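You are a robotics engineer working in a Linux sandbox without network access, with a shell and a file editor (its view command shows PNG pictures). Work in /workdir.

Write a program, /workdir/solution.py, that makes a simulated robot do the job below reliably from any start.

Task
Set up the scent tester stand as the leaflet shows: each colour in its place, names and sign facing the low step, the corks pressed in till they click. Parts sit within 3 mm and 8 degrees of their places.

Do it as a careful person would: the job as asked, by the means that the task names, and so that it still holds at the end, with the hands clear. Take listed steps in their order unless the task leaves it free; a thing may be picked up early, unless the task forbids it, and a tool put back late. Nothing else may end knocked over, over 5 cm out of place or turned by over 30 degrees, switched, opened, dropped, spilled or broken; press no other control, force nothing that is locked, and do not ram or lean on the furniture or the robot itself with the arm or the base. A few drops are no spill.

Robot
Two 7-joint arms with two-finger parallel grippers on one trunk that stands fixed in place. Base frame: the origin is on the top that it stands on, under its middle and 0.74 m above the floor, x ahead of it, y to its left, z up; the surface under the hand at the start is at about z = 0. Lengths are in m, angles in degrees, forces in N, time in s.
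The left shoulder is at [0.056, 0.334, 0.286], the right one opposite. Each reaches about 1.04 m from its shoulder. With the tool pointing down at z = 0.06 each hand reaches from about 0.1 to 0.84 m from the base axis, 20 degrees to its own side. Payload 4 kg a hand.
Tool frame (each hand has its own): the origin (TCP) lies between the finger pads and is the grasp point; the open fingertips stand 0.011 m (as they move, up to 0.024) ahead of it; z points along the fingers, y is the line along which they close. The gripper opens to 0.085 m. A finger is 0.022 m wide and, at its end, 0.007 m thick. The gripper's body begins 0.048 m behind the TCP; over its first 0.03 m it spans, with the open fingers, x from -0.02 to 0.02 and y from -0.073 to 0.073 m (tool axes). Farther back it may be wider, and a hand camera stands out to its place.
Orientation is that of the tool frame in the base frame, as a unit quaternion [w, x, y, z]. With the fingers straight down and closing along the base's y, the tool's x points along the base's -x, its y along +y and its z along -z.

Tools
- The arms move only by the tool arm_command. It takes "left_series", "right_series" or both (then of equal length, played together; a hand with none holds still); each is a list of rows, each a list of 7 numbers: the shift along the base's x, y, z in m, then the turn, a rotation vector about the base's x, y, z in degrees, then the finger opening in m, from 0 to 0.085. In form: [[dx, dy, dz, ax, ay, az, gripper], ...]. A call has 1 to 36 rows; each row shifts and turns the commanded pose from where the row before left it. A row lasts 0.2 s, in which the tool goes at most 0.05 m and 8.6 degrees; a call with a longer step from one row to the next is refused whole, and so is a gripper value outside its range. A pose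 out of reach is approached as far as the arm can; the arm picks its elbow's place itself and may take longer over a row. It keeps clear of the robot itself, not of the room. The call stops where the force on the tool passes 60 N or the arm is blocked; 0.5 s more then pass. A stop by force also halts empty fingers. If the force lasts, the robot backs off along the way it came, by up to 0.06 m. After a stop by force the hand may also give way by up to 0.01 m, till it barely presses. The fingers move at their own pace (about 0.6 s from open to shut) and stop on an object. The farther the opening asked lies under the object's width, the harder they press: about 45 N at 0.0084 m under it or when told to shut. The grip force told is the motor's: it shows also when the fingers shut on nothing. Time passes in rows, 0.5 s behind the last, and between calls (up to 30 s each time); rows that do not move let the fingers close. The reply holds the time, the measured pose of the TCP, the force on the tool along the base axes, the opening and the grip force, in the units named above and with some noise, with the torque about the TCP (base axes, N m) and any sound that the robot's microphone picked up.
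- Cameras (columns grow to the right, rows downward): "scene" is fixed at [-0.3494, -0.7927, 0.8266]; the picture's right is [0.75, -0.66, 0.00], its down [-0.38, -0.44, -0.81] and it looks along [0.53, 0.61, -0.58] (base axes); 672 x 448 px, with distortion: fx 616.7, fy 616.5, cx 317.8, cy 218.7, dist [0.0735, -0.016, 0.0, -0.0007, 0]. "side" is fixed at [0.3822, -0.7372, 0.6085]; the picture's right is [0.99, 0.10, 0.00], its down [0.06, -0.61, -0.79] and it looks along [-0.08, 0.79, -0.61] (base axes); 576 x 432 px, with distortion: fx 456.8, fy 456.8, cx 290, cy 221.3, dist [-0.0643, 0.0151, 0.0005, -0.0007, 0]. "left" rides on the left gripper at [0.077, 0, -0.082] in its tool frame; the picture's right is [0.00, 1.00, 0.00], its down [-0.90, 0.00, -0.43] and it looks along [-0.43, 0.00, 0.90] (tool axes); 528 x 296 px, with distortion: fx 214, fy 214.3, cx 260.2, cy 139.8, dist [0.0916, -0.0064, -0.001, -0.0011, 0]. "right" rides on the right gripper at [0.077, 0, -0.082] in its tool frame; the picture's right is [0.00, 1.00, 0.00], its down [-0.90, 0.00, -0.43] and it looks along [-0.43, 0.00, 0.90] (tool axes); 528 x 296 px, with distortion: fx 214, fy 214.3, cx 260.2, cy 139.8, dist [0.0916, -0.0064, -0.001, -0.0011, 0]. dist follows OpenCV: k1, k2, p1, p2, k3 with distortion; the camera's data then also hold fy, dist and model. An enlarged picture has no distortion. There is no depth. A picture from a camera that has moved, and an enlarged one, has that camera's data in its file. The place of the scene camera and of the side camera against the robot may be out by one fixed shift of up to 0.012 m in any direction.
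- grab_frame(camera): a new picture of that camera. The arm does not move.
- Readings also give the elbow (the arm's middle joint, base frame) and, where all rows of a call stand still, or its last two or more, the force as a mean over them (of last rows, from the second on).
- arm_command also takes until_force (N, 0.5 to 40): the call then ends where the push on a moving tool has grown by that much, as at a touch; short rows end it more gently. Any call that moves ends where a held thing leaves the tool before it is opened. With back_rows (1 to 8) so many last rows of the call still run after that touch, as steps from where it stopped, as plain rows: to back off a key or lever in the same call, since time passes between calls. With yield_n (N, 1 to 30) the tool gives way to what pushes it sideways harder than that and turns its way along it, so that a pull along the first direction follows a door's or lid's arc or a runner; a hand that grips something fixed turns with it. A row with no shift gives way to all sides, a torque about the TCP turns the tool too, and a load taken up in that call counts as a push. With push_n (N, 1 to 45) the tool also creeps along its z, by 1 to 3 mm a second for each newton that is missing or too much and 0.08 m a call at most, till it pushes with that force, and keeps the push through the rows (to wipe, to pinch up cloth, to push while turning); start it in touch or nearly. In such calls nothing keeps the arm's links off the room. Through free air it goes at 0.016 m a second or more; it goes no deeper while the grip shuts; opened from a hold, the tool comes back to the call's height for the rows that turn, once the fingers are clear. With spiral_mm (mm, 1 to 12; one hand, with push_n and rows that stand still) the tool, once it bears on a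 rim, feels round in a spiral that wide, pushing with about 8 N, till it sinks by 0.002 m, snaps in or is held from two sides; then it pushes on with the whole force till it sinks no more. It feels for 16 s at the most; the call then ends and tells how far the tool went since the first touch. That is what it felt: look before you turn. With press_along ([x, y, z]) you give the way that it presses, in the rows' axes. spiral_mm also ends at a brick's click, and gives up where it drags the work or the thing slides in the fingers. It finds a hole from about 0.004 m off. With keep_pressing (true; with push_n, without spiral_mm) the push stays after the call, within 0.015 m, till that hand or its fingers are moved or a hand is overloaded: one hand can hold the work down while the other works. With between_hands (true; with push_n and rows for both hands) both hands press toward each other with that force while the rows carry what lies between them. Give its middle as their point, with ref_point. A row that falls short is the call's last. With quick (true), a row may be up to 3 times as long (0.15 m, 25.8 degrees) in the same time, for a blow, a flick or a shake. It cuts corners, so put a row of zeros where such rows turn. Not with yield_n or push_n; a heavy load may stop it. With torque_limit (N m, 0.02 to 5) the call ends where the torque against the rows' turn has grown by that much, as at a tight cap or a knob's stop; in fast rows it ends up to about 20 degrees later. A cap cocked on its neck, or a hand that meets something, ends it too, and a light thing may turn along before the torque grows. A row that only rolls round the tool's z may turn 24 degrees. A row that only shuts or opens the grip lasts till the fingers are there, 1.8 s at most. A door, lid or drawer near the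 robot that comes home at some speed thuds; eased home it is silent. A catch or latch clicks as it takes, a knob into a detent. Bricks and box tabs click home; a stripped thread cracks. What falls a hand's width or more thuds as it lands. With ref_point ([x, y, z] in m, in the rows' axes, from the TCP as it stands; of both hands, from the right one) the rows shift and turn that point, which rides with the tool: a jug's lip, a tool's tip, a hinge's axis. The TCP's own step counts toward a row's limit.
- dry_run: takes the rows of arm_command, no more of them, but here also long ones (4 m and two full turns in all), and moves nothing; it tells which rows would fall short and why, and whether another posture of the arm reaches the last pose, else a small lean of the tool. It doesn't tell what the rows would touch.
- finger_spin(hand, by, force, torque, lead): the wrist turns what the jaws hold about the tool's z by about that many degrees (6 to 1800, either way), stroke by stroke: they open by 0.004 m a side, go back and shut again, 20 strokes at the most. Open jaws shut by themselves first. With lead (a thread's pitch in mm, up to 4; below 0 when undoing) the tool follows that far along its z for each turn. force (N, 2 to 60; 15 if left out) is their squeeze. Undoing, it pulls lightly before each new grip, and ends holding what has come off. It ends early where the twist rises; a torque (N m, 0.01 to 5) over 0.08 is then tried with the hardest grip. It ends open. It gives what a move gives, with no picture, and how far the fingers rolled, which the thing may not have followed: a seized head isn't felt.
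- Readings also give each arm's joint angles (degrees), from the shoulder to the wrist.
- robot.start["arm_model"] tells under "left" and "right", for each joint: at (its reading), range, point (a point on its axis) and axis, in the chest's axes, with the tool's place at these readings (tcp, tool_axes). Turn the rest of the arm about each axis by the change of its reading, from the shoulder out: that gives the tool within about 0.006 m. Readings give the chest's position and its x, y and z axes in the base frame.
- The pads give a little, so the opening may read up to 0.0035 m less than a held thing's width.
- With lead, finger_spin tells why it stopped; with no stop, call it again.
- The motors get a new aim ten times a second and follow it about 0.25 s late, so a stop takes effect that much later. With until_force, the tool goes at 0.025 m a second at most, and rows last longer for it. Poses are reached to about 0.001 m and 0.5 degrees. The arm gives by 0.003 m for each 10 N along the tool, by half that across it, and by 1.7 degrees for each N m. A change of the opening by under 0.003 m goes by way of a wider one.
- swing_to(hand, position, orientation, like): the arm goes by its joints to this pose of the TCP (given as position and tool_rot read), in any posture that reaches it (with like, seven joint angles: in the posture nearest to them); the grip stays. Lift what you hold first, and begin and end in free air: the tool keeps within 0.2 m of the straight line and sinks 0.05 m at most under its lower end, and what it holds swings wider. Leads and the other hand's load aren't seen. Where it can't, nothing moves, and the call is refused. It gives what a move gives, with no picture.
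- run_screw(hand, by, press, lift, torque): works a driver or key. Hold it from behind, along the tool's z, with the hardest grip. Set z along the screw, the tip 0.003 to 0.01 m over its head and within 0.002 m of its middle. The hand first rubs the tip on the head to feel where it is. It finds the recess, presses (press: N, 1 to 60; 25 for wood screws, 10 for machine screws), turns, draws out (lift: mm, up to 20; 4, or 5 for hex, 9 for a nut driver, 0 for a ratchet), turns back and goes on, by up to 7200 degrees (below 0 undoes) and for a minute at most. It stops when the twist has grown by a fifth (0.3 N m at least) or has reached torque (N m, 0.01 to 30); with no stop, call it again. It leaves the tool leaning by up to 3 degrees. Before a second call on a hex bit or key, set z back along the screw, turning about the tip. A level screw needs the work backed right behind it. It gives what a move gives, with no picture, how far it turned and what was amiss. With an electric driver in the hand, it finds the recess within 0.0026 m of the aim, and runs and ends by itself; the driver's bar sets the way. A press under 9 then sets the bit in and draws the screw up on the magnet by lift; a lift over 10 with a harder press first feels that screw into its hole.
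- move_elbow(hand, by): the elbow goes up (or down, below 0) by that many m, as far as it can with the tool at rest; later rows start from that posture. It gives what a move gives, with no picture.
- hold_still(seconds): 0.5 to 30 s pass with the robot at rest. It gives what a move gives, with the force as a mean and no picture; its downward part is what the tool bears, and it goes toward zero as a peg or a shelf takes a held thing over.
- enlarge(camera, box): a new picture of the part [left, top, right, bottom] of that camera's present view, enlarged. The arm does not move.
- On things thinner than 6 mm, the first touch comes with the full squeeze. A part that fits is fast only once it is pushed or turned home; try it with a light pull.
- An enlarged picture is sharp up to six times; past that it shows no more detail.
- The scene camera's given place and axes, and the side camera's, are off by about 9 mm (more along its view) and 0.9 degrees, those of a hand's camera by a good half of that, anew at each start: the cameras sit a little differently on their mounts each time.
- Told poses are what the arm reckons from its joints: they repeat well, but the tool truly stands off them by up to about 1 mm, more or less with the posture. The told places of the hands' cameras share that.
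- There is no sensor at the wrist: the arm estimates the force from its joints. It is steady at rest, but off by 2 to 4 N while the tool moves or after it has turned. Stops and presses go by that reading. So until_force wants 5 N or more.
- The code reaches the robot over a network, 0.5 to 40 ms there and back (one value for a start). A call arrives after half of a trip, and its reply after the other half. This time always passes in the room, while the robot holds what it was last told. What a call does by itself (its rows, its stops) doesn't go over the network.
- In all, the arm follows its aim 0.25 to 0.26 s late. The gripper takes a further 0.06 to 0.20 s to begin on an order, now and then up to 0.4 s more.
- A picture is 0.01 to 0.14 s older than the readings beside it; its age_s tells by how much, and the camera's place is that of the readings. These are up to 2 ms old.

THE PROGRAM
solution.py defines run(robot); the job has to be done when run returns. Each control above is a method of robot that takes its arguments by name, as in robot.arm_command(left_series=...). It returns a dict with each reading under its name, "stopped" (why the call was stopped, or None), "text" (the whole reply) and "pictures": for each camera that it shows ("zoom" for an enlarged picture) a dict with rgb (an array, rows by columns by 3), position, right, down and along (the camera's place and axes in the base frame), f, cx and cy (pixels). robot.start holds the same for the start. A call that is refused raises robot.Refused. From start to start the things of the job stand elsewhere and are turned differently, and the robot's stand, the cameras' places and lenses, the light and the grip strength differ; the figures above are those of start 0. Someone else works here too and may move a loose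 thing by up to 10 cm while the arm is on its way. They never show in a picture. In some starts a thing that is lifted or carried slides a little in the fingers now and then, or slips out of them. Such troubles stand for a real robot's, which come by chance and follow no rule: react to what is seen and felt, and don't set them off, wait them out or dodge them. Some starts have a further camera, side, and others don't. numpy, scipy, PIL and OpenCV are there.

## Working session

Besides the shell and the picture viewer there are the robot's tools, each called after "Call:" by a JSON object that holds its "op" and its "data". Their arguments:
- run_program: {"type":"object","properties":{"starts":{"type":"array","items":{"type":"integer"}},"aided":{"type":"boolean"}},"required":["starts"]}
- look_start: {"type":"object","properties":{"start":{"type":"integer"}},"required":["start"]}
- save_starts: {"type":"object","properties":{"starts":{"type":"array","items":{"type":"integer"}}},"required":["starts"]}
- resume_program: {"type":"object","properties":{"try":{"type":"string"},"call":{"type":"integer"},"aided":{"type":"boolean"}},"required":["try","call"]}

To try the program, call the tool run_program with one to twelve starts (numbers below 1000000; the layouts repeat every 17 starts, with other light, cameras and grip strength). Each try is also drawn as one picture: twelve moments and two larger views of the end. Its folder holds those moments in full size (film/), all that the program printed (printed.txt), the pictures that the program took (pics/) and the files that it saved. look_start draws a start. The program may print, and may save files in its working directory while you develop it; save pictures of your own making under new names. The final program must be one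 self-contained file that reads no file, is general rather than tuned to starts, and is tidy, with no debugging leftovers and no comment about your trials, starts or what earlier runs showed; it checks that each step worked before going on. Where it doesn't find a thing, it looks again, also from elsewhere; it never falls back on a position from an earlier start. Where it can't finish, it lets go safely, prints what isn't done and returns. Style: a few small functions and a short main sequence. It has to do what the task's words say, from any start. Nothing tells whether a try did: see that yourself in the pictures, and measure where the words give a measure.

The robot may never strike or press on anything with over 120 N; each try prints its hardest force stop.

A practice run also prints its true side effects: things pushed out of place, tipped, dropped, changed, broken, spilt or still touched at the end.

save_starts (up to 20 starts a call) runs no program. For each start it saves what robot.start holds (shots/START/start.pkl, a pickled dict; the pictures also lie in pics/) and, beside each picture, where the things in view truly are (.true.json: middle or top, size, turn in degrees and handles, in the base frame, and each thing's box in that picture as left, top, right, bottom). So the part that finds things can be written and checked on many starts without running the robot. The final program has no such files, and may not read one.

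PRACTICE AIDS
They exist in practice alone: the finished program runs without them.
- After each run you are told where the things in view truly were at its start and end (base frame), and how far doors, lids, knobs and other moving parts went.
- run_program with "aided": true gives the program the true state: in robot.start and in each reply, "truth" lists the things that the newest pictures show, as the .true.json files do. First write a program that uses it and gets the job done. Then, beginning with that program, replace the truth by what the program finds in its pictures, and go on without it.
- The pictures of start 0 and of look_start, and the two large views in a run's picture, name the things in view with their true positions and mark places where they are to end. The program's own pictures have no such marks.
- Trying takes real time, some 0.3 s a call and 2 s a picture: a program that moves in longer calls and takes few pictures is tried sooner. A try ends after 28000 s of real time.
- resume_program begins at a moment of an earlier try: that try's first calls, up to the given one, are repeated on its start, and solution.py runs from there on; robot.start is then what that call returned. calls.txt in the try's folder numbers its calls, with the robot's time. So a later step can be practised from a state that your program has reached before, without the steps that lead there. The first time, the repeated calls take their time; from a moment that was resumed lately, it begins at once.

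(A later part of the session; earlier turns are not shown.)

```bash
cd /workdir && cat src/b_vision.py
```

```text
# ---------------------------------------------------------------- pictures

CAMERA = shift(0.077, 0, -0.082) @ turn(y=-25.5) @ turn(z=90)
CELL = 0.002
GRID = np.stack(np.meshgrid(np.arange(-0.16, 0.80, CELL), np.arange(-0.672, 0.672, CELL), indexing='ij'), axis=-1)
RANDOM = np.random.default_rng(0)
Sighting = namedtuple('Sighting', 'score pose share mean')


def on_plane(z):
    return np.dstack([GRID, np.full(GRID.shape[:2], z)])


def edge_field(across, along, scale):
    """Edge normals as doubled angles in complex form, of nearly unit length at a clear edge."""
    doubled = np.square((across + 1j * along) * scale).sum(axis=2)
    return (doubled / (np.abs(doubled) + 1)).astype(np.complex64)


def likeness(rgb, colour):
    """How like the named colour each pixel is: 1 within its ranges, and less the farther outside."""
    hue, saturation, value = np.moveaxis(cv2.cvtColor(rgb.astype(np.float32), cv2.COLOR_RGB2HSV), -1, 0)
    low, high = np.transpose(COLOURS[colour])
    off = np.dstack([hue, saturation * value / (value + 0.25), value]) - (low + high) / 2
    off[..., 0] = wrap(off[..., 0])
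    return 1 / (1 + np.square(np.maximum(np.abs(off) - (high - low) / 2, 0) / (6, 0.06, 0.12)).sum(axis=2))


class View:
    """A picture from a hand's camera. `mount` is how the camera sits against its drawing."""

    def __init__(self, picture, tool, mount, white=None):
        self.data, self.tool, self.rgb = picture, tool, picture['rgb'].astype(np.float32)
        self.depth, self.maps = np.full(self.rgb.shape[:2], 9, np.float32), {}
        self.remount(mount)
        self.white = self.table_colour() if white is None else white

    def remount(self, mount):
        self.pose = self.tool @ CAMERA @ nudge(mount)
        return self

    def local(self, points):
        return (points - self.pose[:3, 3]) @ self.pose[:3, :3]

    def pixels(self, local):
        x, y = np.moveaxis(local[..., :2] / np.maximum(local[..., 2:], 1e-3), -1, 0)
        if 'dist' in self.data:
            k1, k2, p1, p2, k3 = self.data['dist']
            r = np.minimum(x * x + y * y, 3)
            g = 1 + r * (k1 + r * (k2 + r * k3))
            x, y = x * g + 2 * p1 * x * y + p2 * (r + 2 * x * x), y * g + p1 * (r + 2 * y * y) + 2 * p2 * x * y
        u, v = self.data['f'] * x + self.data['cx'], self.data.get('fy', self.data['f']) * y + self.data['cy']
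        return np.clip(np.stack([u, v], axis=-1), -1e4, 1e4)

    def project(self, points):
        return self.pixels(self.local(points))

    def sample(self, pixels):
        return cv2.remap(self.rgb, pixels.astype(np.float32), None, cv2.INTER_CUBIC, borderMode=cv2.BORDER_REPLICATE)

    def cells(self, local):
        """Where points in the camera's frame lie in the picture's arrays, and whether they are in sight."""
        u, v = np.moveaxis(np.rint(self.pixels(local)).astype(int), -1, 0)
        cells = v.clip(2, len(self.depth) - 3), u.clip(2, self.depth.shape[1] - 3)
        return cells, (cells[0] == v) & (cells[1] == u) & (local[..., 2] < self.depth[cells])

    def shows(self, points):
        return self.cells(self.local(points))[1]

    def hide(self, solids, depth=None):
        """Marks what lies behind these convex solids, each a set of points, as out of sight."""
        for points in map(self.local, solids):
            if points[:, 2].min() > 0:
                mask = np.zeros(self.depth.shape, np.uint8)
                cv2.fillConvexPoly(mask, cv2.convexHull(self.pixels(points).round().astype(np.int32)), 1)
                mask = cv2.dilate(mask, np.ones((3, 3))) > 0
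                self.depth[mask] = np.minimum(self.depth[mask], points[:, 2].mean() if depth is None else depth)
        return self

    def table_colour(self):
        return np.median(self.sample(self.project(on_plane(0)[80:350:4, 60:-60:4]))[
            self.shows(on_plane(0)[80:350:4, 60:-60:4])], axis=0)

    def edge_map(self, blur):
        if blur not in self.maps:
            image = cv2.GaussianBlur(self.rgb, (0, 0), blur)
            self.maps[blur] = edge_field(cv2.Scharr(image, -1, 1, 0), cv2.Scharr(image, -1, 0, 1), np.hypot(blur, 1) / 120)
        return self.maps[blur]

    def colour_map(self, colour):
        if colour not in self.maps:
            self.maps[colour] = likeness(cv2.GaussianBlur(self.rgb, (0, 0), 0.8) / self.white, colour)
        return self.maps[colour]


# ---------------------------------------------------------------- matching models to pictures


def match(view, model, poses, blur, colour=None):
    """For each pose, how much the picture, blurred by that length, speaks for the model being there."""
    poses = (inv(view.pose) @ poses).astype(np.float32)
    turns, middles = poses[:, :3, :3], poses[:, :3, 3]
    which, rows = np.nonzero(visible(model, -np.einsum('nji,nj->ni', turns, middles)))
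    out, along = (np.einsum('nij,nj->ni', turns[which], model[:, k].astype(np.float32)[rows]) for k in (0, 1))
    points = middles[which] + out
    cells, seen = view.cells(points)
    normals = np.cross(points, along)
    normals = np.square(normals[:, 0] + 1j * normals[:, 1])
    sigma = np.clip(round(2 * blur * view.data['f'] / np.median(norm(middles, axis=1))) / 2, 0.5, 12)
    scores = (view.edge_map(sigma)[cells] * normals.conj()).real / (np.abs(normals) + 1e-12)
    if colour:
        inside = view.colour_map(colour)[view.cells(points - 0.15 * out)[0]]
        scores = (scores + 0.2) * (0.3 + 0.7 * inside) - 0.2
    return np.bincount(which, seen * (scores - 0.15), len(poses))


def ranked(views, model, poses, blur, colour=None):
    """The poses and their scores, the best first."""
    scores = np.concatenate([sum(match(view, model, some, blur, colour) for view in views)
                             for some in np.array_split(poses, 1 + len(poses) // 3000)])
    order = np.argsort(-scores)
    return poses[order], scores[order]


def search(views, model, poses, spread, colour=None, blur=0.0008, count=1200):
    """Tries poses ever more closely round the best ones; returns the best of all. The spread, in
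    mm and degrees along and about the model's axes, is 0 for what is known."""
    for k in range(4):
        steps = RANDOM.uniform(-1, 1, (count, 6)) * spread / 2.2 ** k
        poses = np.vstack([poses, poses[RANDOM.integers(len(poses), size=count)] @ nudge(steps)])
        poses = ranked(views, model, poses, blur / 1.4 ** k, colour)[0][:count // 30]
    return poses[0]


def find_edges(view, model, reach):
    """For each edge point: the strongest edge within reach (pixels), its normal and a weight."""
    pixels = view.project(model[:, 0])
    along = view.project(model[:, 0] + 1e-4 * model[:, 1]) - pixels
    along /= norm(along, axis=1, keepdims=True) + 1e-12
    normal = along[:, ::-1] * (-1, 1)
    steps = np.arange(-reach - 1.5, reach + 1.6, 0.5)
    probes = pixels[:, None] + steps[:, None] * normal[:, None]
    profile = sum(view.sample(probes + k * along[:, None]) for k in (-1, 0, 1)) / 3
    slope = (profile[:, 4:] - profile[:, :-4] + profile[:, 3:-1] - profile[:, 1:-3]) / 3
    strength = norm(slope, axis=2) * (model[:, 4, :1] * slope.sum(axis=2) >= 0)
    before, at, after, steps = strength[:, :-2], strength[:, 1:-1], strength[:, 2:], steps[3:-3]
    peaks = at * (at >= before) * (at >= after) * (1 - 0.5 * (steps / reach) ** 2)
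    k = np.arange(len(model)), peaks.argmax(axis=1)
    offset = steps[k[1]] + 0.25 * (before - after)[k] / np.minimum((before - 2 * at + after)[k], -1e-6)
    seen = view.shows(model[:, 0])
    found = seen & (peaks[k] > 4)
    return pixels + (found * offset)[:, None] * normal, normal, found * np.sqrt(np.minimum(at[k] / 25, 1)), seen


def fit(scene, spread, reaches):
    """Adjusts numbers (from 0, each expected within its spread) till scene(numbers), a list of
    (view, model), lies on the pictured edges. Returns them and the share of edges that do."""
    x = np.zeros(len(spread))
    for reach in reaches:
        targets = [find_edges(view, model, reach) for view, model in scene(x * spread)]
        weight, seen = (np.concatenate([t[k] for t in targets]) for k in (2, 3))

        def misses(x):
            return np.concatenate([((view.project(model[:, 0]) - t[0]) * t[1]).sum(axis=1)
                                   for (view, model), t in zip(scene(x * spread), targets)])

        x = least_squares(lambda x: np.append(weight * misses(x), 0.3 * x), x,
                          loss='cauchy', f_scale=max(reach / 5, 0.3), max_nfev=8).x
    return x * spread, np.sum((weight > 0) & (np.abs(misses(x)) < 1)) / max(seen.sum(), 30)


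def fit_pose(views, model, pose, spread, reaches=(4, 2, 2)):
    """Settles a pose that is nearly right; returns it and the share of edges that agree."""
    free = np.flatnonzero(spread)
    models = [model[visible(model, (inv(pose) @ view.pose)[:3, 3])] for view in views]

    def moved(x):
        return pose @ nudge(x @ np.eye(6)[free])

    x, share = fit(lambda x: [(view, placed(moved(x), own)) for view, own in zip(views, models)],
                   np.take(spread, free), reaches)
    return moved(x), share


def fit_part(views, part, pose, spread, axes=np.eye(4), sunk_in=()):
    """Finds a part near a pose, with the spread given in these axes. Returns a Sighting."""
    frame = pose.copy()
    frame[:3, :3] = axes[:3, :3]
    own, model = inv(frame) @ pose, FINE[part.kind]
    model = placed(own, model[distances(apply(pose, model[:, 0]), sunk_in) > -0.001])
    frame = search(views, model, frame[None], spread, part.colour)
    frame, share = fit_pose(views, model, frame, np.minimum(spread, 0.5))
    score = ranked(views, model, frame[None], 0.0004, part.colour)[1][0]
    count = sum(view.shows(apply(frame, model[visible(model, (inv(frame) @ view.pose)[:3, 3]), 0])).sum() for view in views)
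    return Sighting(score, frame @ own, share, score / max(count, 30))


def fit_fixture(views, fixture, parts, spread=(8, 8, 0, 0, 0, 2)):
    """The pose of the block or the rack, from its edges and those of the parts on it, and the share that agree."""
    own = [Part(part.kind, part.colour, inv(fixture.pose) @ part.pose) for part in parts]
    model = np.vstack([fixture.edges[distances(fixture.edges[:, 0], [part.solid for part in own]) > 0.003]]
                      + [placed(part.pose, COARSE[part.kind]) for part in own])
    model = model[distances(model[:, 0], fixture.own_solids + [part.solid for part in own]) > -0.0008]
    for view in views:
        view.hide([hull(part.solid) for part in parts])
    return fit_pose(views, model, search(views, model, fixture.pose[None], spread, count=500), np.minimum(spread, 1))


# ---------------------------------------------------------------- searching the table


class Mosaic:
    """Views laid over each other on level planes, the nearest camera counting most."""

    def __init__(self, views):
        self.views, self.planes = views, {}

    def plane(self, z):
        """The edges and the colours at height z."""
        if z not in self.planes:
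            points, field, colours, total = on_plane(z), 0, 0, 1e-6
            for view in self.views:
                image = view.sample(view.project(points))
                weight = view.shows(points) / np.square(points - view.pose[:3, 3]).sum(axis=2) ** 2
                field = field + weight * edge_field(cv2.Scharr(image, -1, 0, 1), cv2.Scharr(image, -1, 1, 0), 1 / 175)
                colours = colours + weight[..., None] * image / view.white
                total = total + weight
            self.planes[z] = (field / total).astype(np.complex64), (colours / total[..., None]).astype(np.float32)
        return self.planes[z]

    def likeness(self, model, colour):
        """How like the named colour the points of a level model are."""
        cells = ((model[:, 0, :2] - GRID[0, 0]) / CELL).round().astype(int).clip(0, np.array(GRID.shape[:2]) - 1)
        return likeness(self.plane(round(model[0, 0, 2], 3))[1][tuple(cells.T)][None], colour).mean()

    def matches(self, model, yaws):
        """Yields, for each yaw, how well the model's level edges match at each cell."""
        heights = model[:, 0, 2].round(3)
        spectra = {z: fft.fft2(self.plane(z)[0]) for z in np.unique(heights)}
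        for yaw in yaws:
            turned, total = placed(turn(z=yaw), model), 0
            for z, spectrum in spectra.items():
                rows, kernel = turned[heights == z], np.zeros_like(spectrum)
                np.add.at(kernel, tuple((rows[:, 0, :2] / CELL).round().astype(int).T),
                          -(rows[:, 1, 0] + 1j * rows[:, 1, 1]) ** 2)
                total = total + spectrum * fft.fft2(kernel).conj()
            yield fft.ifft2(total).real / len(model)

    def search(self, model, yaws=range(0, 360, 3)):
        """The pose on the table at which the model matches best."""
        _, cell, yaw = max((scores.max(), scores.argmax(), yaw) for yaw, scores in zip(yaws, self.matches(model, yaws)))
        return shift(*GRID.reshape(-1, 2)[cell]) @ turn(z=yaw)

    def dots(self):
        """How well the ring of twelve holes in the shaker's top matches at each cell."""
        x, y = np.mgrid[-8:9, -8:9] * CELL
        band = np.exp(-((np.hypot(x, y) - 0.014) / 0.0015) ** 2)
        band, wave = band / band.sum(), 12 * np.arctan2(y, x)
        grey = self.plane(SHAPES['shaker'].height)[1].mean(axis=2)
        fine = grey - cv2.GaussianBlur(grey, (0, 0), 2)
        power = sum(cv2.filter2D(fine, -1, band * part(wave)) ** 2 for part in (np.cos, np.sin))
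        return np.sqrt(2 * power / (cv2.filter2D(fine ** 2, -1, band) + 1e-4))

    def tops(self, kind):
        """Where the top of a round part of this kind may be, as (score, x, y), the clearest first."""
        model = np.vstack([ring(radius, SHAPES[kind].height) for radius, z, _ in RINGS[kind] if z > 0])
        scores = next(self.matches(model, [0])) + (self.dots() if kind == 'shaker' else 0)
        cells = np.argwhere((scores == ndimage.maximum_filter(scores, 15)) & (scores > 0.6))
        return sorted(((scores[i, j], *GRID[i, j]) for i, j in cells), reverse=True)
```

```bash
cd /workdir && cat src/c_arm.py src/d_bench.py
```

```text
# ---------------------------------------------------------------- the arms

UPPER_ARM, FOREARM, WRIST = 0.4208, 0.3144, 0.3095
SIDES = {'left': 1, 'right': -1}
JOINT_LOW = np.array([-175, -126, -175, 2, -175, -117, -175])
JOINT_HIGH = np.array([175, 126, 175, 145, 175, 117, 175])
PARKED = np.array([0, -15, 0, 60, 0, 85, 0])
DOWN = turn(x=180)
# The table with the air just over it, which a travelling hand keeps out of.
TABLE = standing(shift(z=-0.1), 3, 3, 0.13)
# The arms' feet and the post between them, each with some room round it.
ROBOT_SOLIDS = [standing(shift(0.06, 0.33 * side), 0.116, 0.116, 0.36, True) for side in SIDES.values()] + [
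    standing(shift(), 0.116, 0.116, 0.09, True), standing(shift(-0.018, 0, 0.07), 0.21, 0.07, 0.05),
    standing(shift(z=0.1) @ turn(y=-15), 0.064, 0.064, 0.8, True)]


def fingertip(opening):
    """How far the fingertips stand ahead of the TCP."""
    return np.sqrt(0.057 ** 2 - (opening / 2 - 0.006) ** 2) - 0.0328


def finger_solids(opening):
    inner, tip, solids = opening / 2, fingertip(opening), []
    for side in (1, -1):
        def level(half_x, near, far, z):
            return corners((-half_x, half_x), (side * near, side * far), (z,))
        joint = level(0.019, inner, inner + 0.031, tip - 0.047)
        solids += [np.vstack([level(0.011, inner, inner + 0.007, tip), level(0.011, inner, inner + 0.007, tip - 0.006)]),
                   np.vstack([level(0.011, inner, inner + 0.013, tip - 0.006), level(0.011, inner, inner + 0.013, tip - 0.047)]),
                   np.vstack([joint, level(0.019, 0.005, 0.062 + 0.18 * opening, -0.062 - 0.3 * opening)])]
    return solids


def skin(solids):
    """Points spread over solids, each given as two rectangles of four corners."""
    blends = [np.kron([1 - t, t], np.kron([1 - a, a], [1 - b, b]))
              for t in np.linspace(0, 1, 7) for a in (0, 0.5, 1) for b in (0, 0.5, 1)]
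    return np.vstack([np.array(blends) @ solid for solid in solids])


HAND_BODY = np.vstack(
    [skin([corners((-0.055, 0.055), (-0.02, 0.02), (-0.079, -0.117)), corners((0.055, 0.1), (-0.02, 0.02), (-0.078, -0.115)),
           corners((0.04, 0.083), (-0.047, 0.047), (-0.133, -0.175))])]
    + [ring(0.04 if z > -0.13 else 0.048 if z > -0.25 else 0.06, z, count=12)[:, 0]
       for z in np.arange(-0.085, -0.38, -0.03)])


@functools.cache
def hand_points(opening):
    return np.vstack([skin(finger_solids(opening)), HAND_BODY])


def euler_zyz(pose, near):
    """Angles about z, y and z that give the pose's turn, the first within 90 of `near`."""
    first, second = heading(pose[:, 2]), np.degrees(np.arccos(np.clip(pose[2, 2], -1, 1)))
    if abs(wrap(first - near)) > 90:
        first, second = wrap(first + 180), -second
    return [first, second, heading((turn(y=-second) @ turn(z=-first) @ pose)[:, 0])]


def upright(x, y, z, yaw):
    return shift(x, y, z) @ turn(z=yaw) @ DOWN


class Arm:
    """One arm with its gripper and camera. `aim` is the pose that it was last sent to."""

    def __init__(self, robot, name, heard):
        self.robot, self.name, self.side, self.heard = robot, name, SIDES[name], heard
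        self.shoulder = shift(0.06, 0.33 * self.side, 0.2858)
        self.ready = upright(0.35, 0.3 * self.side, 0.34, 0)
        self.signs = np.array([-self.side, 1, self.side, 1, self.side, 1, self.side])
        self.mount, self.white, self.picture = np.zeros(6), None, None
        self.opening, self.reading = 0.085, robot.start
        self.aim = self.pose

    def call(self, control, **arguments):
        """Works a control of the robot; returns why it was stopped, or None."""
        try:
            self.reading = getattr(self.robot, control)(**arguments)
        except self.robot.Refused as refusal:
            raise Trouble(f'{control} was refused: {refusal}') from refusal
        self.heard += re.findall(r'snap|pop', str(self.reading.get('heard')))
        if self.opening == 0 and self.read('width') < 0.002:
            raise Trouble('the fingers are empty')
        return self.reading['stopped']

    def read(self, what):
        return np.array(self.reading[f'{self.name}_{what}'])

    @property
    def pose(self):
        pose = shift(*self.read('position'))
        pose[:3, :3] = Rotation.from_quat(self.read('tool_rot'), scalar_first=True).as_matrix()
        return pose

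    def pose_at(self, joints):
        q = joints * self.signs
        return (self.shoulder @ turn(z=q[0]) @ turn(y=q[1]) @ turn(z=q[2]) @ shift(z=UPPER_ARM) @ turn(y=q[3])
                @ shift(z=FOREARM) @ turn(z=q[4]) @ turn(y=q[5]) @ turn(z=q[6] + 180) @ shift(z=WRIST))

    def joints_at(self, pose):
        """Elbow-up joint angles for the pose, or None if one would be at its limit."""
        wrist = apply(pose, (0, 0, -WRIST)) - self.shoulder[:3, 3]
        far = norm(wrist)
        if not 0.2 < far < UPPER_ARM + FOREARM - 0.008:
            return None
        bend, rise, slope = np.degrees(np.arccos([
            (far ** 2 - UPPER_ARM ** 2 - FOREARM ** 2) / (2 * UPPER_ARM * FOREARM),
            (far ** 2 + UPPER_ARM ** 2 - FOREARM ** 2) / (2 * UPPER_ARM * far), wrist[2] / far]))
        hand = (turn(z=heading(wrist)) @ turn(y=slope - rise + bend)).T @ pose @ turn(z=180)
        joints = np.array([heading(wrist), slope - rise, 0, bend] + euler_zyz(hand, 0)) * self.signs
        return joints if np.all((joints > JOINT_LOW + 3) & (joints < JOINT_HIGH - 3)) else None

    def routes(self, start, end):
        """Yields ways from one set of joint angles to another, the lowest and shortest first."""
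        def lifted(joints, dz):
            return self.joints_at(raised(self.pose_at(joints), dz))

        for lifts in sorted(itertools.product((0, 0.04, 0.09, 0.16), repeat=2), key=sum):
            first, last = (lifted(q, dz) if dz else q for q, dz in zip((start, end), lifts))
            if first is None or last is None:
                continue
            middle, height = (first + last) / 2, max(self.pose_at(q)[2, 3] for q in (first, last))
            detours = [self.joints_at(upright(x, y * self.side, height + 0.02, 0)) for x, y in ((0.3, 0.1), (0.33, 0.3))]
            for between in [[], [lifted(middle, 0.05)]] + [[np.append(q[:6], middle[6])] for q in detours if q is not None]:
                if all(joints is not None for joints in between):
                    yield [start] + [first] * bool(lifts[0]) + between + [last] * bool(lifts[1]) + [end]

    def swing(self, joints):
        pose = self.pose_at(joints)
        quaternion = Rotation.from_matrix(pose[:3, :3]).as_quat(scalar_first=True)
        stopped = self.call('swing_to', hand=self.name, position=pose[:3, 3].tolist(),
                            orientation=quaternion.tolist(), like=joints.tolist())
        self.aim = self.pose if stopped else pose
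        if stopped:
            raise Trouble(stopped)

    def play(self, rows, **options):
        return self.call('arm_command', **{f'{self.name}_series': [[*row, self.opening] for row in rows]}, **options)

    def move(self, pose, step=0.015, **options):
        """Goes straight toward the pose; returns why it was stopped, or None."""
        way = pose[:3, 3] - self.aim[:3, 3]
        twist = Rotation.from_matrix(pose[:3, :3] @ self.aim[:3, :3].T).as_rotvec(degrees=True)
        count = int(np.clip(np.ceil(max(norm(way) / step, norm(twist) / 5)), 1, 36))
        stopped = self.play([(np.append(way, twist) / count).tolist()] * count, **options)
        short = (pose[:3, 3] - self.pose[:3, 3]) @ way / (way @ way + 1e-12) if stopped else 0
        self.aim = shift(*-short * way) @ pose
        return stopped

    def go(self, pose, **options):
        """Goes straight to the pose, through what should be free air."""
        for _ in range(2):
            stopped = self.move(pose, **options)
            if gap(pose, self.pose) < 0.0025:
                return
            if stopped:
                raise Trouble(stopped)
            self.aim = self.pose
        raise Trouble('the arm fell short')

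    def grip(self, opening):
        self.opening = min(float(opening), 0.085)
        self.play([[0] * 6])

    def look(self, points=None):
        """A picture with the arm at rest: the whole one, or enlarged round the points."""
        self.call('hold_still', seconds=0.5)
        if points is None:
            picture = self.picture = self.robot.grab_frame(camera=self.name)['pictures'][self.name]
        else:
            pixels = View(self.picture, self.pose, self.mount, self.white).project(points)
            size = np.array(self.picture['rgb'].shape[1::-1])
            low, high = np.clip([pixels.min(axis=0) - 8, pixels.max(axis=0) + 8], 0, size)
            half = size / 2 * np.clip(((high - low) / size).max(), 1 / 4, 0.95)
            middle = np.clip((low + high) / 2, half, size - half)
            box = np.round([*(middle - half), *(middle + half)]).astype(int).tolist()
            picture = self.robot.enlarge(camera=self.name, box=box)['pictures']['zoom']
        fingers = [apply(self.pose, solid) for solid in finger_solids(float(self.read('width')))]
        return View(picture, self.pose, self.mount, self.white).hide(fingers, depth=0)

# ---------------------------------------------------------------- grips and ways

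HOVER, PAD, MOST_TILT = 0.06, 0.011, 58
# How far from the top the fingers reach down a part: as a rule, and where there is little room.
GRIP_DEPTHS = {'plaque': (0.018, 0.012), 'sign': (0.035, 0.022), 'jar': (0.022, 0.014), 'cork': (0.0105, 0.007),
               'shaker': (0.026, 0.016)}
LEANS = (0, 12, 22, 35, 45, 55, 70, 90, 110, 125, 135, 145, 160, 180)
Grip = namedtuple('Grip', 'cost pose width opening')
Plan = namedtuple('Plan', 'cost arm grip pick goal')


def grip_on(kind, axes, lean, depth, cost):
    """A grip that closes along the y of these axes, and comes from their z, leaning about y."""
    across, width, height = np.abs(axes[:3, :3].T @ SHAPES[kind][:3])
    sin, cos = np.sin(np.radians(lean)), np.cos(np.radians(lean))
    aside = np.sign(lean % 180 and lean) * min(PAD * abs(sin), across / 2 - PAD * abs(cos) - 0.001)
    level = (height / 2 - min(depth, height - 0.001) + PAD * abs(sin)) * (1 if abs(lean) <= 90 else -1)
    pose = axes @ shift(aside, 0, level) @ DOWN @ turn(y=lean) @ shift(z=-fingertip(width))
    return Grip(cost, pose, width, width + (0.007 if width < 0.01 else 0.011))


def grips(kind):
    """Yields the grips on a part, the usual ones first."""
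    usual, shallow = GRIP_DEPTHS[kind]
    for lean in (sign * lean for lean in LEANS for sign in (1, -1)[:1 + bool(lean % 180)]):
        depths = [(usual, 0), (shallow, 2)] if abs(lean) < 30 else [(0.037, 0), (usual, 2 + abs(lean) // 30)]
        for (depth, cost), yaw in itertools.product(depths, (0,) if SHAPES[kind].round else (0, 180)):
            yield grip_on(kind, turn(z=yaw), lean, depth, cost)
    if SHAPES[kind].round:
        yield from (grip_on(kind, turn(x=x), 0, depth, 6) for x in (90, -90) for depth in (0.027, 0.016))
    elif kind == 'plaque':
        for axes, lean, yaw in itertools.product((turn(), turn(y=90)), (45, 35, 135, 145, 90), (90, -90)):
            yield from (grip_on(kind, axes @ turn(z=yaw), sign * lean, depth, cost)
                        for sign in (1, -1) for depth, cost in ((0.028, 6), (0.0205, 8)))


def tilt(tool):
    return angle(tool[:, 2], -UP)


def hover(tool):
    """The pose from which the hand looks at a part, and comes down on it."""
    return tool @ shift(z=HOVER / tool[2, 2])


def clearance(poses, body, solids):
    return min(distances(apply(pose, body), solids).min() for pose in poses)


def steps_along(route, step):
    """Joint angles along a route, no farther apart than the step."""
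    return [joints for a, b in itertools.pairwise(route)
            for joints in np.linspace(a, b, 2 + int(np.abs((b - a) / step).max()))[1:]]


def crowding(poses, hand, solids):
    """The cost of the hand having little room at these poses."""
    room = clearance(poses, hand, solids)
    return 1000 * max(0, 0.006 - room) + 5000 * max(0, -room) if room > -0.004 else np.inf


def tool_pose(arm, kind, pose, grip, solids, bound=np.inf):
    """The cost and the pose of the tool that holds a part at this pose, upright and with room round
    it if it can be. The pose is None where the cost would pass the bound."""
    hand, best, roll = hand_points(grip.opening), (bound, None), arm.read('joint angles')[6]
    for spin in range(0, 360, 15) if SHAPES[kind].round else (0,):
        tool = pose @ turn(z=spin) @ grip.pose
        cost = tilt(tool) / 6
        if tilt(tool) > MOST_TILT or cost >= best[0] or apply(tool, hand)[:, 2].min() < -0.0005:
            continue
        ends = hover(tool), raised(tool, HOVER)
        joints = [arm.joints_at(end) for end in (tool, *ends)]
        if any(q is None for q in joints):
            continue
        cost += abs(joints[0][6] - roll) / 200 + max(0, abs(joints[0][6]) - 150) / 20
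        if cost < best[0] and cost + crowding([tool], hand, solids) < best[0]:
            cost += crowding(np.vstack([np.linspace(tool, end, 4) for end in ends]), hand, solids)
            best = (cost, tool) if cost < best[0] else best
    return best


class Bench:
    """What is known of the table and all on it, and the ways of the arms over it."""

    def __init__(self, robot):
        self.heard, self.parts = [], []
        self.arms = [Arm(robot, name, self.heard) for name in SIDES]
        self.block, self.rack = Fixture(BLOCK_EDGES, BLOCK_SOLIDS), Fixture(RACK_EDGES, RACK_SOLIDS)
        self.leaflet = Fixture(LEAFLET_EDGES, LEAFLET_SOLIDS)
        self.arm = self.held = self.grip = None

    def known(self, but=None):
        return [part for part in self.parts if not part.lost and part not in (but, self.held)]

    def solids(self, but=None):
        return (ROBOT_SOLIDS + self.block.solids + self.rack.solids + self.leaflet.solids
                + [part.solid for part in self.known(but)])

    def parts_on(self, fixture):
        return [part for part in self.known() if fixture.bears(part.pose)]

    def place(self, fixture, pose):
        """Notes a new pose of the block or the rack, and of all that stands on it."""
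        for part in self.parts_on(fixture):
            part.pose = pose @ inv(fixture.pose) @ part.pose
        fixture.pose, fixture.lost = pose, False

    def body(self):
        """Points of the working hand and of what it holds, in the tool's frame."""
        if self.held is None:
            return hand_points(self.arm.opening)
        return np.vstack([hand_points(self.grip.width), hull(Solid(inv(self.grip.pose), self.held.shape))])

    def use(self, arm):
        """Parks the working arm, high and out of the way, and brings this one."""
        if arm is not self.arm:
            if self.arm is not None:
                self.travel(self.arm.ready)
                self.arm.swing(PARKED)
            self.arm = arm
            if arm is not None:
                arm.swing(arm.joints_at(arm.ready))

    def travel(self, goal):
        """Swings the working arm to the pose, by the simplest way that keeps well clear of everything."""
        arm, body, solids = self.arm, self.body(), self.solids() + [TABLE]
        start, end = arm.read('joint angles'), arm.joints_at(goal)
        if end is None:
            raise Trouble('a pose is out of reach')

        def room(steps):
            return clearance(map(arm.pose_at, steps), body, solids)

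        best, enough = (-1, None), min(0.025, room([start, end]) - 0.002)
        for route in arm.routes(start, end):
            this = room(steps_along(route, (3, 3, 5, 3, 5, 5, 10)))
            best = (this, route) if this > best[0] + 0.001 else best
            if best[0] >= enough:
                break
        note('  travel room', round(best[0], 4), round(enough, 4), len(best[1])) if best[0] < max(enough, 0.005) else 0
        if best[0] < min(enough, 0.003):
            raise Trouble('there is no free way')
        for joints in steps_along(best[1], (60, 60, 360, 360, 360, 360, 360)):
            arm.swing(joints)

    def resting_places(self, part):
        """Free places, each with a cost, where a part can be set down to be gripped anew."""
        solids, (_, width, height, is_round) = self.solids(), part.shape
        spots = corners(np.arange(0.14, 0.48, 0.04), np.arange(-0.36, 0.45, 0.04), (0.02,))
        room = distances(spots, solids, most=0.09) - norm(spots - part.pose[:3, 3], axis=1) / 12
        spots = spots[np.argsort(-room)[:12:3], :2]
        if is_round:
            erect = [shift(x, y, height / 2) for x, y in spots]
        else:
            slots = [self.block.pose @ resting(part.kind, 0, SIGN_Y, HIGH - HOLE)] + [
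                self.rack.pose @ slot for slot in (RACK_SLOTS if part.kind == 'plaque' else [RACK_SIGN])]
            others = [other.solid for other in self.known()]
            erect = [slot @ turn(z=yaw) for slot in slots for yaw in (0, 180)
                     if distances(apply(slot, FINE[part.kind][:, 0]), others).min() > 0.005]
        lying = [shift(x, y, width / 2) @ turn(z=yaw) @ turn(x=roll)
                 for x, y in spots for yaw in range(0, 360, 90) for roll in (-90, 90)[:2 - is_round]]
        return [(20, pose) for pose in erect] + [(45, pose) for pose in lying if part.kind != 'sign']

    def plan(self, part, seat):
        """The arm and the grip that take the part to its seat, or failing that to a resting place."""
        best, solids = Plan(np.inf, None, None, None, None), self.solids(but=part)
        goals = [(0, seat)] + self.resting_places(part)
        for grip, arm in itertools.product(grips(part.kind), self.arms):
            cost = grip.cost + 2 * (arm is not self.arm)
            pick_cost, pick = tool_pose(arm, part.kind, part.pose, grip, solids, best.cost - cost)
            for extra, goal in goals if pick is not None else ():
                put_cost, put = tool_pose(arm, part.kind, goal, grip, solids, best.cost - cost - pick_cost - extra)
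                if put is not None:
                    best = Plan(cost + pick_cost + extra + put_cost, arm, grip, pick, goal)
        if best.arm is None:
            raise Trouble('no hand can get at it')
        note('  plan', best.arm.name, round(best.cost, 1), 'grip', six(best.grip.pose), 'tilt', round(tilt(best.pick)), 'goal', 'seat' if best.goal is seat else six(best.goal))
        return best
```

```bash
cd /workdir && cat dev/old/e_job.py; cat dev/tail.py; cat dev/h.py; cat dev/ds.py; cat ev.sh
```

```text
# ---------------------------------------------------------------- finding the parts


def around(pose, half, height):
    return apply(pose, corners((-half, half), (-half, half), (0, height)))


def sweep(bench):
    """Views of the table from along the working arm's side of it."""
    views = []
    for y in (0.38, 0.22, 0.06, -0.1):
        bench.travel(upright(0.35, y * bench.arm.side, 0.32, -90 * bench.arm.side))
        views.append(bench.arm.look())
    return views


def calibrate(bench):
    """Finds how the working hand's camera sits, and the block's exact pose, from four views of the block."""
    arm, block, views = bench.arm, bench.block, []
    outward = heading(block[:3, 3] - arm.shoulder[:3, 3])
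    for yaw, aside in ((-90, 0.05), (-90, -0.05), (0, 0), (90, 0)):
        pose = upright(*block[:2, 3], 0.19, outward + yaw * arm.side) @ shift(0.025, aside)
        if arm.joints_at(pose) is not None:
            bench.travel(pose)
            views.append(arm.look(placed(block, BLOCK_EDGES)[:, :3]))

    def moved(x):
        return block @ nudge([x[6], x[7], 0, 0, 0, x[8]])

    x, share = fit(lambda x: [(view.remount(x[:6]), placed(moved(x), BLOCK_EDGES)) for view in views],
                   [4, 4, 4, 0.5, 0.5, 0.5, 10, 10, 3], [20, 16, 12, 8, 6, 4, 3, 2, 2])
    note('calib', arm.name, x, share, xyy(moved(x)))
    if share < 0.75:
        raise Trouble('the block was not found')
    arm.mount, bench.block = x[:6], moved(x)


def find_leaflet(mosaic):
    pose = mosaic.search(LEAFLET_LINES, range(-110, -69, 2))
    return fit_pose(mosaic.views, LEAFLET_EDGES, pose, [20, 5, 0, 0, 0, 2], [16, 8, 4, 2, 2])[0]


def take_stock(bench, views):
    """Brings the list of round parts on the table up to date with these views."""
    hidden = [hull(solid) for solid in bench.fixtures() + [solid_of(part) for part in bench.on_block()]]
    found = find_standing(Mosaic([view.hide(hidden) for view in views]))
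    for part in reversed(found):
        bench.loose = [other for other in bench.loose if not SHAPES[other.kind].round or (
            gap(other.pose, part.pose) > 0.025 and (part.kind == 'cork' or other[:2] != part[:2]))]
        bench.loose.insert(0, part)
    note('stock', [(p.kind, p.colour, *(p.pose[:2, 3] * 1000).round().astype(int).tolist()) for p in found])


def survey(bench):
    """Finds the block, the leaflet, the rack and all parts."""
    views = []
    for arm in bench.arms:
        bench.use(arm)
        new = sweep(bench)
        if not views:
            mosaic = Mosaic(new)
            bench.block, bench.leaflet = mosaic.search(BLOCK_EDGES, range(0, 360, 3)), find_leaflet(mosaic)
        calibrate(bench)
        views += [view.remount(arm.mount) for view in new]
    mosaic = Mosaic(views)
    bench.leaflet = find_leaflet(mosaic)
    bench.rack, share = fit_pose(views, RACK_EDGES, mosaic.search(RACK_EDGES, range(0, 360, 3)), [3, 3, 0, 0, 0, 2], [4, 2, 2])
    note('rack', xyy(bench.rack), share, 'leaflet', xyy(bench.leaflet))
    if share < 0.5:
        raise Trouble('the rack was not found')
    bench.loose = find_plates(mosaic, bench.rack)
    take_stock(bench, views)


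def look_round(bench, spot):
    """Looks at the table round a spot from two sides."""
    arm, views = bench.arm, []
    outward = heading(spot[:3, 3] - arm.shoulder[:3, 3])
    for yaw in (-70, 70):
        poses = [upright(*(spot[:2, 3] + share * (arm.ready - spot)[:2, 3]), 0.28, outward + yaw) for share in (0, 0.25, 0.5, 1)]
        bench.travel(next(pose for pose in poses if arm.joints_at(pose) is not None
                          and clearance(apply(pose, bench.body()), bench.solids()) > 0.02))
        views.append(arm.look())
    take_stock(bench, views)


def find(bench, kind, colour):
    """A loose part for this seat. Where none is known, the table is searched again."""
    for arm in [None] + sorted(bench.arms, key=lambda arm: arm is not bench.arm):
        if arm is not None:
            bench.use(arm)
            take_stock(bench, sweep(bench))
        parts = [part for part in bench.loose if part.kind == kind and part.colour in (colour, None)]
        if parts:
            return min(parts, key=lambda part: gap(part.pose, bench.arm.ready))
    raise Trouble('it was not found')


# ---------------------------------------------------------------- moving the parts


def pick(bench, part, seat):
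    """Takes the part up, after a close look at where it is."""
    _, arm, grip, tool = bench.plan(part, seat)
    shape = SHAPES[part.kind]
    bench.use(arm)
    arm.grip(opening_for(part.kind))
    bench.travel(raised(tool, HOVER))
    view = arm.look(around(part.pose, shape.length / 2 + 0.012, shape.height))
    pose, share = fit_part(view, part, [3, 3, 0, 0, 0, 0 if shape.round else 1], sunk=-1 if shape.round else 0.013)
    note('  seen', six(inverse(part.pose) @ pose), round(share, 2), truth_of(arm, part.kind, part.colour, pose))
    bench.loose = [other for other in bench.loose if other is not part]
    bench.last_seen = part
    if share < 0.5 or gap(pose, part.pose) > 0.008:
        raise Trouble('it is not where it was')
    tool = pose @ inverse(part.pose) @ tool
    arm.go(raised(tool, 0.04))
    arm.go(tool, step=0.004, until_force=8)
    arm.grip(0)
    if abs(arm.read('width') - shape.width) > 0.003:
        raise Trouble('the grip missed it')
    bench.held = part._replace(pose=inverse(grip))
    arm.go(raised(tool, HOVER), step=0.006)
    arm.look(hull(solid_of(part._replace(pose=arm.pose @ bench.held.pose))))
    true_slide(part, arm.pose @ bench.held.pose)


def look_at_seat(bench, seat):
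    """Measures, in one picture, where the block is and how the held part sits in the fingers."""
    arm, part = bench.arm, bench.held
    shape = SHAPES[part.kind]
    in_air = part._replace(pose=arm.pose @ part.pose)
    view = arm.look(np.vstack([around(seat, 0.06, HOLE), hull(solid_of(in_air))]))
    in_air = part._replace(pose=arm.pose @ part.pose)
    pose, share = fit_part(view, in_air, [3, 0.5, 3, 0, 4, 0], (8, 6, 4, 2, 2))
    view.hide([hull(solid_of(other)) for other in bench.on_block() + [in_air]])
    block, block_share = fit_pose([view], BLOCK_EDGES, bench.block, [3, 3, 0, 0, 0, 1], (8, 4, 2, 2))
    note('  in hand', six(inverse(in_air.pose) @ pose), round(share, 2), 'block', six(inverse(bench.block) @ block)[[0, 1, 5]], round(block_share, 2), truth_of(arm, part.kind, part.colour, pose))
    bench.slid = true_slide(part, in_air.pose)
    if arm.read('width') < 0.002:
        raise Trouble('it fell')
    if block_share < 0.5:
        raise Trouble('the block is not where it was')
    bench.block = block


def put(bench, key):
    """Sets the held part into its seat, and lets go."""
    arm, part = bench.arm, bench.held
    seat = bench.block @ SEATS[key]
    _, tool = bench.best_tool_pose(arm, part._replace(pose=seat), inverse(part.pose), bench.solids())
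    if tool is None:
        raise Trouble('the hand cannot get at the seat')
    bench.travel(raised(tool, HOVER))
    arm.go(raised(tool, 0.035), until_force=10)
    look_at_seat(bench, seat)
    tool = bench.block @ SEATS[key] @ inverse(seat) @ tool
    tool = raised(tool, bench.slid)
    arm.move(raised(tool, 0.015), until_force=10)
    arm.heard.clear()
    arm.move(raised(tool, -0.005), step=0.002, until_force=8)
    note('  stop', six(inverse(tool) @ arm.pose), arm.heard)
    if arm.pose[2, 3] - tool[2, 3] > 0.003:
        arm.play([[0] * 6] * 3, push_n=10, spiral_mm=4, press_along=[0, 0, -1])
        arm.aim = arm.pose
        note('  spiral', six(inverse(tool) @ arm.pose), arm.heard, arm.reading['text'].split('\n')[-1])
    if part.kind == 'cork' and 'snap' not in arm.heard:
        arm.move(raised(arm.aim, -0.01), step=0.001, until_force=18)
        note('  press', six(inverse(tool) @ arm.pose), arm.heard)
    arm.grip(opening_for(part.kind))
    bench.held = None
    arm.go(raised(arm.aim, HOVER))
    seat = bench.block @ SEATS[key]
    view = arm.look(around(seat, SHAPES[part.kind].length / 2 + 0.012, SHAPES[part.kind].height + 0.01))
    pose, share = fit_part(view, part._replace(pose=seat), [2, 2, 3, 0, 0, 0], (8, 4, 2, 2), sunk=0 if part.kind == 'cork' else HOLE)
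    note('  check', six(inverse(seat) @ pose), round(share, 2), arm.heard, truth_of(arm, part.kind, key[1], pose))
    bench.seated.append(key)


def recover(bench):
    arm = bench.arm
    arm.call('hold_still', seconds=1)
    arm.look()
    bench.held = None
    arm.grip(max(arm.opening, arm.read('width') + 0.008))
    arm.move(raised(arm.aim, HOVER))
    arm.grip(0.085)
    look_round(bench, arm.aim)


def install(bench, kind, colour=None):
    for _ in range(2):
        note('==', kind, colour)
        try:
            pick(bench, find(bench, kind, colour), bench.block @ SEATS[kind, colour])
            put(bench, (kind, colour))
            return
        except Trouble as trouble:
            note('TROUBLE', trouble, truth_of(bench.arm, kind, colour, None))
            try:
                recover(bench)
            except Trouble as trouble:
                note('TROUBLE IN RECOVER', trouble)
            if 'not found' in str(locals().get('trouble')):
                break
    print('not done', kind, colour)


def run(robot):
    bench = Bench(robot)
    bench.use(bench.arms[1])
    survey(bench)
    for kind in ('plaque', 'jar', 'cork'):
        for colour in PLAN:
            install(bench, kind, colour)
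    install(bench, 'sign')
    install(bench, 'shaker')
    bench.use(None)


# ---- development wrapper
import pickle as _pickle, time as _time, traceback as _tb
_log = open('log.txt', 'w'); _full = open('full.txt', 'w'); _n = [0]
np.set_printoptions(precision=4, suppress=True, linewidth=200)
def note(*a):
    print(_n[0], *a, file=_log, flush=True); print(*a, file=_full, flush=True)
def _detail(*a):
    print(*a, file=_full, flush=True)
def xyy(p):
    return np.array([*(p[:3, 3] * 1000), heading(p[:, 0])]).round(2)
def six(p):
    return np.array([*(p[:3, 3] * 1000), *Rotation.from_matrix(p[:3, :3]).as_rotvec(degrees=True)]).round(2)
_truth = {}
def truth_of(arm, kind, colour, pose):
    name = {'plaque': f'{colour} name plaque', 'jar': f'{colour} scent tester', 'sign': 'tester sign', 'shaker': 'steel shaker'}.get(kind)
    t = _truth.get(name)
    if t is None: return ''
    if pose is None: return t
    return f"| T {((apply(pose, (0, 0, SHAPES[kind].height / 2)) - t['centre']) * 1000).round(1)} {t['tilt']}"
def _name(kind, colour):
    return {'plaque': f'{colour} name plaque', 'jar': f'{colour} scent tester', 'sign': 'tester sign', 'shaker': 'steel shaker'}.get(kind)
def true_slide(part, pose):
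    t = _truth.get(_name(part.kind, part.colour))
    if t is None: return 0
    d = t['centre'] - apply(pose, (0, 0, SHAPES[part.kind].height / 2))
    if np.linalg.norm(d) > 0.0028 or t['tilt'] > 1: note('  SLID', (d * 1000).round(1), t['tilt'], t['yaw'])
    return -d[2] if -0.03 < d[2] < -0.002 else 0
def _watch(new, r):
    for t in new:
        o = _truth.get(t['name'])
        if o and t['tilt'] + o['tilt'] < 1000 and (np.linalg.norm(np.subtract(t['centre'], o['centre'])) > 0.003 or abs(t['tilt'] - o['tilt']) > 3):
            if (t['foot_top_z'][0] < 0.008 or t['tilt'] > 10 or 'block' in t['name']):
                note('  MOVED', t['name'], o['centre'], o['yaw'], o['tilt'], '->', t['centre'], t['yaw'], t['tilt'])
class _Proxy:
    def __init__(s, robot):
        s.r, s.start, s.Refused, s.n, s.rec = robot, robot.start, robot.Refused, 0, []
    def __getattr__(s, name):
        def call(**kw):
            s.n += 1; _n[0] = s.n
            try:
                r = getattr(s.r, name)(**kw)
            except s.Refused as e:
                note(f'  #{s.n} {name} REFUSED {e}'); s.rec.append((name, kw, str(e))); raise
            keep = dict(r)
            _watch(r.get('truth') or [], r)
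            _truth.update({t['name']: t for t in r.get('truth') or []})
            if r.get('pictures'):
                keep['pictures'] = {k: {**p, 'rgb': cv2.imencode('.png', p['rgb'])[1]} for k, p in r['pictures'].items()}
            s.rec.append((name, kw, keep))
            h = kw.get('hand') or kw.get('camera') or ('left' if 'left_series' in kw else 'right')
            extra = {k: v for k, v in r.items() if not k.startswith(('left_', 'right_', 'chest', 'text', 'truth', 'time', 'stopped', 'pictures', 'left joints', 'right joints', 'taken')) and 'times; it' not in k}
            opts = {k: v for k, v in kw.items() if not k.endswith('series') and k not in ('hand', 'position', 'orientation', 'like', 'camera')}
            if r.get('stopped'): r = {**r}; short = str(r['stopped'])[:110]
            if name != 'hold_still' or extra:
                (note if (r.get('stopped') and 'as was asked' not in r['stopped']) or (extra and set(extra) != {'heard'}) or extra.get('heard', 'snap') != 'snap' else _detail)(f'  #{s.n} {name[:7]} {h[0]}', opts or '', *([f"t={r['time']} p={r[h+'_position']} F={r[h+'_contact_force']} w={r[h+'_width']} g={r[h+'_grasp_force']}"] if 'time' in r else []), 'STOP ' + short if r.get('stopped') else '', extra or '')
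            return r
        return call
_run = run
def run(robot):
    p = _Proxy(robot)
    _truth.update({t['name']: t for t in robot.start.get('truth') or []})
    try:
        _run(p)
    except BaseException:
        note(_tb.format_exc()); raise
    finally:
        _pickle.dump((robot.start, p.rec), open('rec.pkl', 'wb'))
# offline harness: execs the sources, loads recorded calls
import pickle,sys,glob,os,time,re
sys.path.insert(0,'/workdir')
for f in sorted(glob.glob('/workdir/src/[a-z]_*.py')): exec(compile(open(f).read(),f,'exec'))
from dev.io_ import save,tile
np.set_printoptions(precision=2,suppress=True,linewidth=200)
def note(*a): print(*a)
def xyy(p): return np.array([*(p[:3,3]*1000),heading(p[:,0])]).round(2)
def six(p): return np.array([*(p[:3,3]*1000),*Rotation.from_matrix(p[:3,:3]).as_rotvec(degrees=True)]).round(2)
def runs(*pre): return sorted(os.path.basename(d) for p in pre for d in glob.glob(f'/workdir/runs/{p}_*'))
class Rec:
    def __init__(s,run):
        s.run=run; s.start,s.rec=pickle.load(open(f'/workdir/runs/{run}/rec.pkl','rb'))
        s.log=open(f'/workdir/runs/{run}/log.txt').read()
        s.mount={'left':np.zeros(6),'right':np.zeros(6)}; s.white={'left':None,'right':None}
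        if os.path.exists(f'/workdir/dev/cal/{run}.pkl'): s.mount,s.white,s.block,s.rack,s.leaflet=pickle.load(open(f'/workdir/dev/cal/{run}.pkl','rb'))
    def reading(s,n):
        for k in range(n-1,-1,-1):
            if isinstance(s.rec[k][2],dict) and 'left_position' in s.rec[k][2]: return s.rec[k][2]
        return s.start
    def truth(s,n):
        d={t['name']:t for t in s.start.get('truth') or []}
        for _,_,r in s.rec[:n]:
            if isinstance(r,dict): d.update({t['name']:t for t in r.get('truth') or []})
        return d
    def cam(s,n): return s.rec[n-1][1]['camera']
    def arm(s,n,name=None):
        a=Arm(s,name or s.cam(n),[]); a.reading=s.reading(n); return a
    def view(s,n):
        name,kw,r=s.rec[n-1]; p=dict(list(r['pictures'].values())[0]); p['rgb']=cv2.imdecode(p['rgb'],1)
        a=s.arm(n); w=s.white[a.name]
        v=View(p,a.pose,s.mount[a.name],w if w is not None or name=='grab_frame' else np.ones(3)*150)
        return v.hide([apply(a.pose,q) for q in finger_solids(float(a.read('width')))],0)
    def pics(s): return [i+1 for i,(n,kw,r) in enumerate(s.rec) if n in('enlarge','grab_frame')]
    def survey(s): return [s.view(n) for n in s.pics() if s.rec[n-1][0]=='grab_frame'][:8]
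def draw(v,model,pose=None,k=2,col=(0,255,0),im=None):
    if im is None: im=cv2.resize(v.rgb,None,fx=k,fy=k,interpolation=cv2.INTER_CUBIC).clip(0,255).astype(np.uint8)
    if pose is not None: model=placed(pose,model)
    model=model[visible(model,v.pose[:3,3])]
    for p,sn in zip(v.project(model[:,0]),v.shows(model[:,0])):
        if sn: cv2.circle(im,tuple((((p+.5)*k-.5)*16).astype(int).tolist()),14,col,-1,cv2.LINE_AA,4)
    return im
KINDS={'scent tester':'jar','name plaque':'plaque','tester sign':'sign','steel shaker':'shaker','tester cork':'cork'}
def name_of(kind,colour):
    return {'plaque': f'{colour} name plaque', 'jar': f'{colour} scent tester', 'sign': 'tester sign', 'shaker': 'steel shaker','cork':'tester cork'}.get(kind)
def colour_for(kind,colour): return {'cork':'tan','sign':None,'shaker':None}.get(kind,colour)
def true_pose(t): return shift(*t['centre'])@turn(z=t['yaw'])
# dataset of the looks in runs 011/012
from dataclasses import dataclass
@dataclass(eq=False)
class P:
    kind:str; colour:str; pose:np.ndarray
def items(R):
    cur=None; ps=R.pics()
    for l in R.log.split('\n'):
        m=re.match(r'(\d+) +(==|plan|seen|in hand|check|stop|SLID|TROUBLE)(.*)',l)
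        if not m: continue
        n,w,rest=int(m[1]),m[2],m[3]
        if w=='==':
            if cur: yield cur
            k,c=rest.split(); cur=dict(kind=k,colour=colour_for(k,c),key=(k,colour_for(k,c) if k!='cork' else c),n=n)
        elif cur is None: continue
        elif w=='plan':
            g=np.array(re.search(r'\[(.*?)\]',rest)[1].split(),float)
            cur['grip']=shift(z=-SHAPES[cur['kind']].height/2)@DOWN@nudge(g)
        elif w in('seen','in hand','check'):
            cur[w]=n; cur[w+'_txt']=rest
            if w=='in hand': cur['lift']=ps[ps.index(n)-1]
        elif w=='TROUBLE': cur['trouble']=rest
    if cur: yield cur
#!/bin/sh
for d in "$@"; do echo "--- $d"; awk '/==/{h=$3" "$4} /SLID|MOVED|TROUBLE|spiral \[|press|travel|REFUSED|heard|STOP|Error|!!/{print h": "$0}' runs/$d/log.txt | sed "s/{'name.*centre/c/; s/'size.*'yaw/yaw/; s/, 'foot.*//; s/; the commanded pose.*measured one//; s/stopped \(in row [0-9]* \)*([a-z]* hand): //; s/scent tester/jar/; s/name plaque/plq/" | grep -v "push_n" | cut -c1-170; done
```

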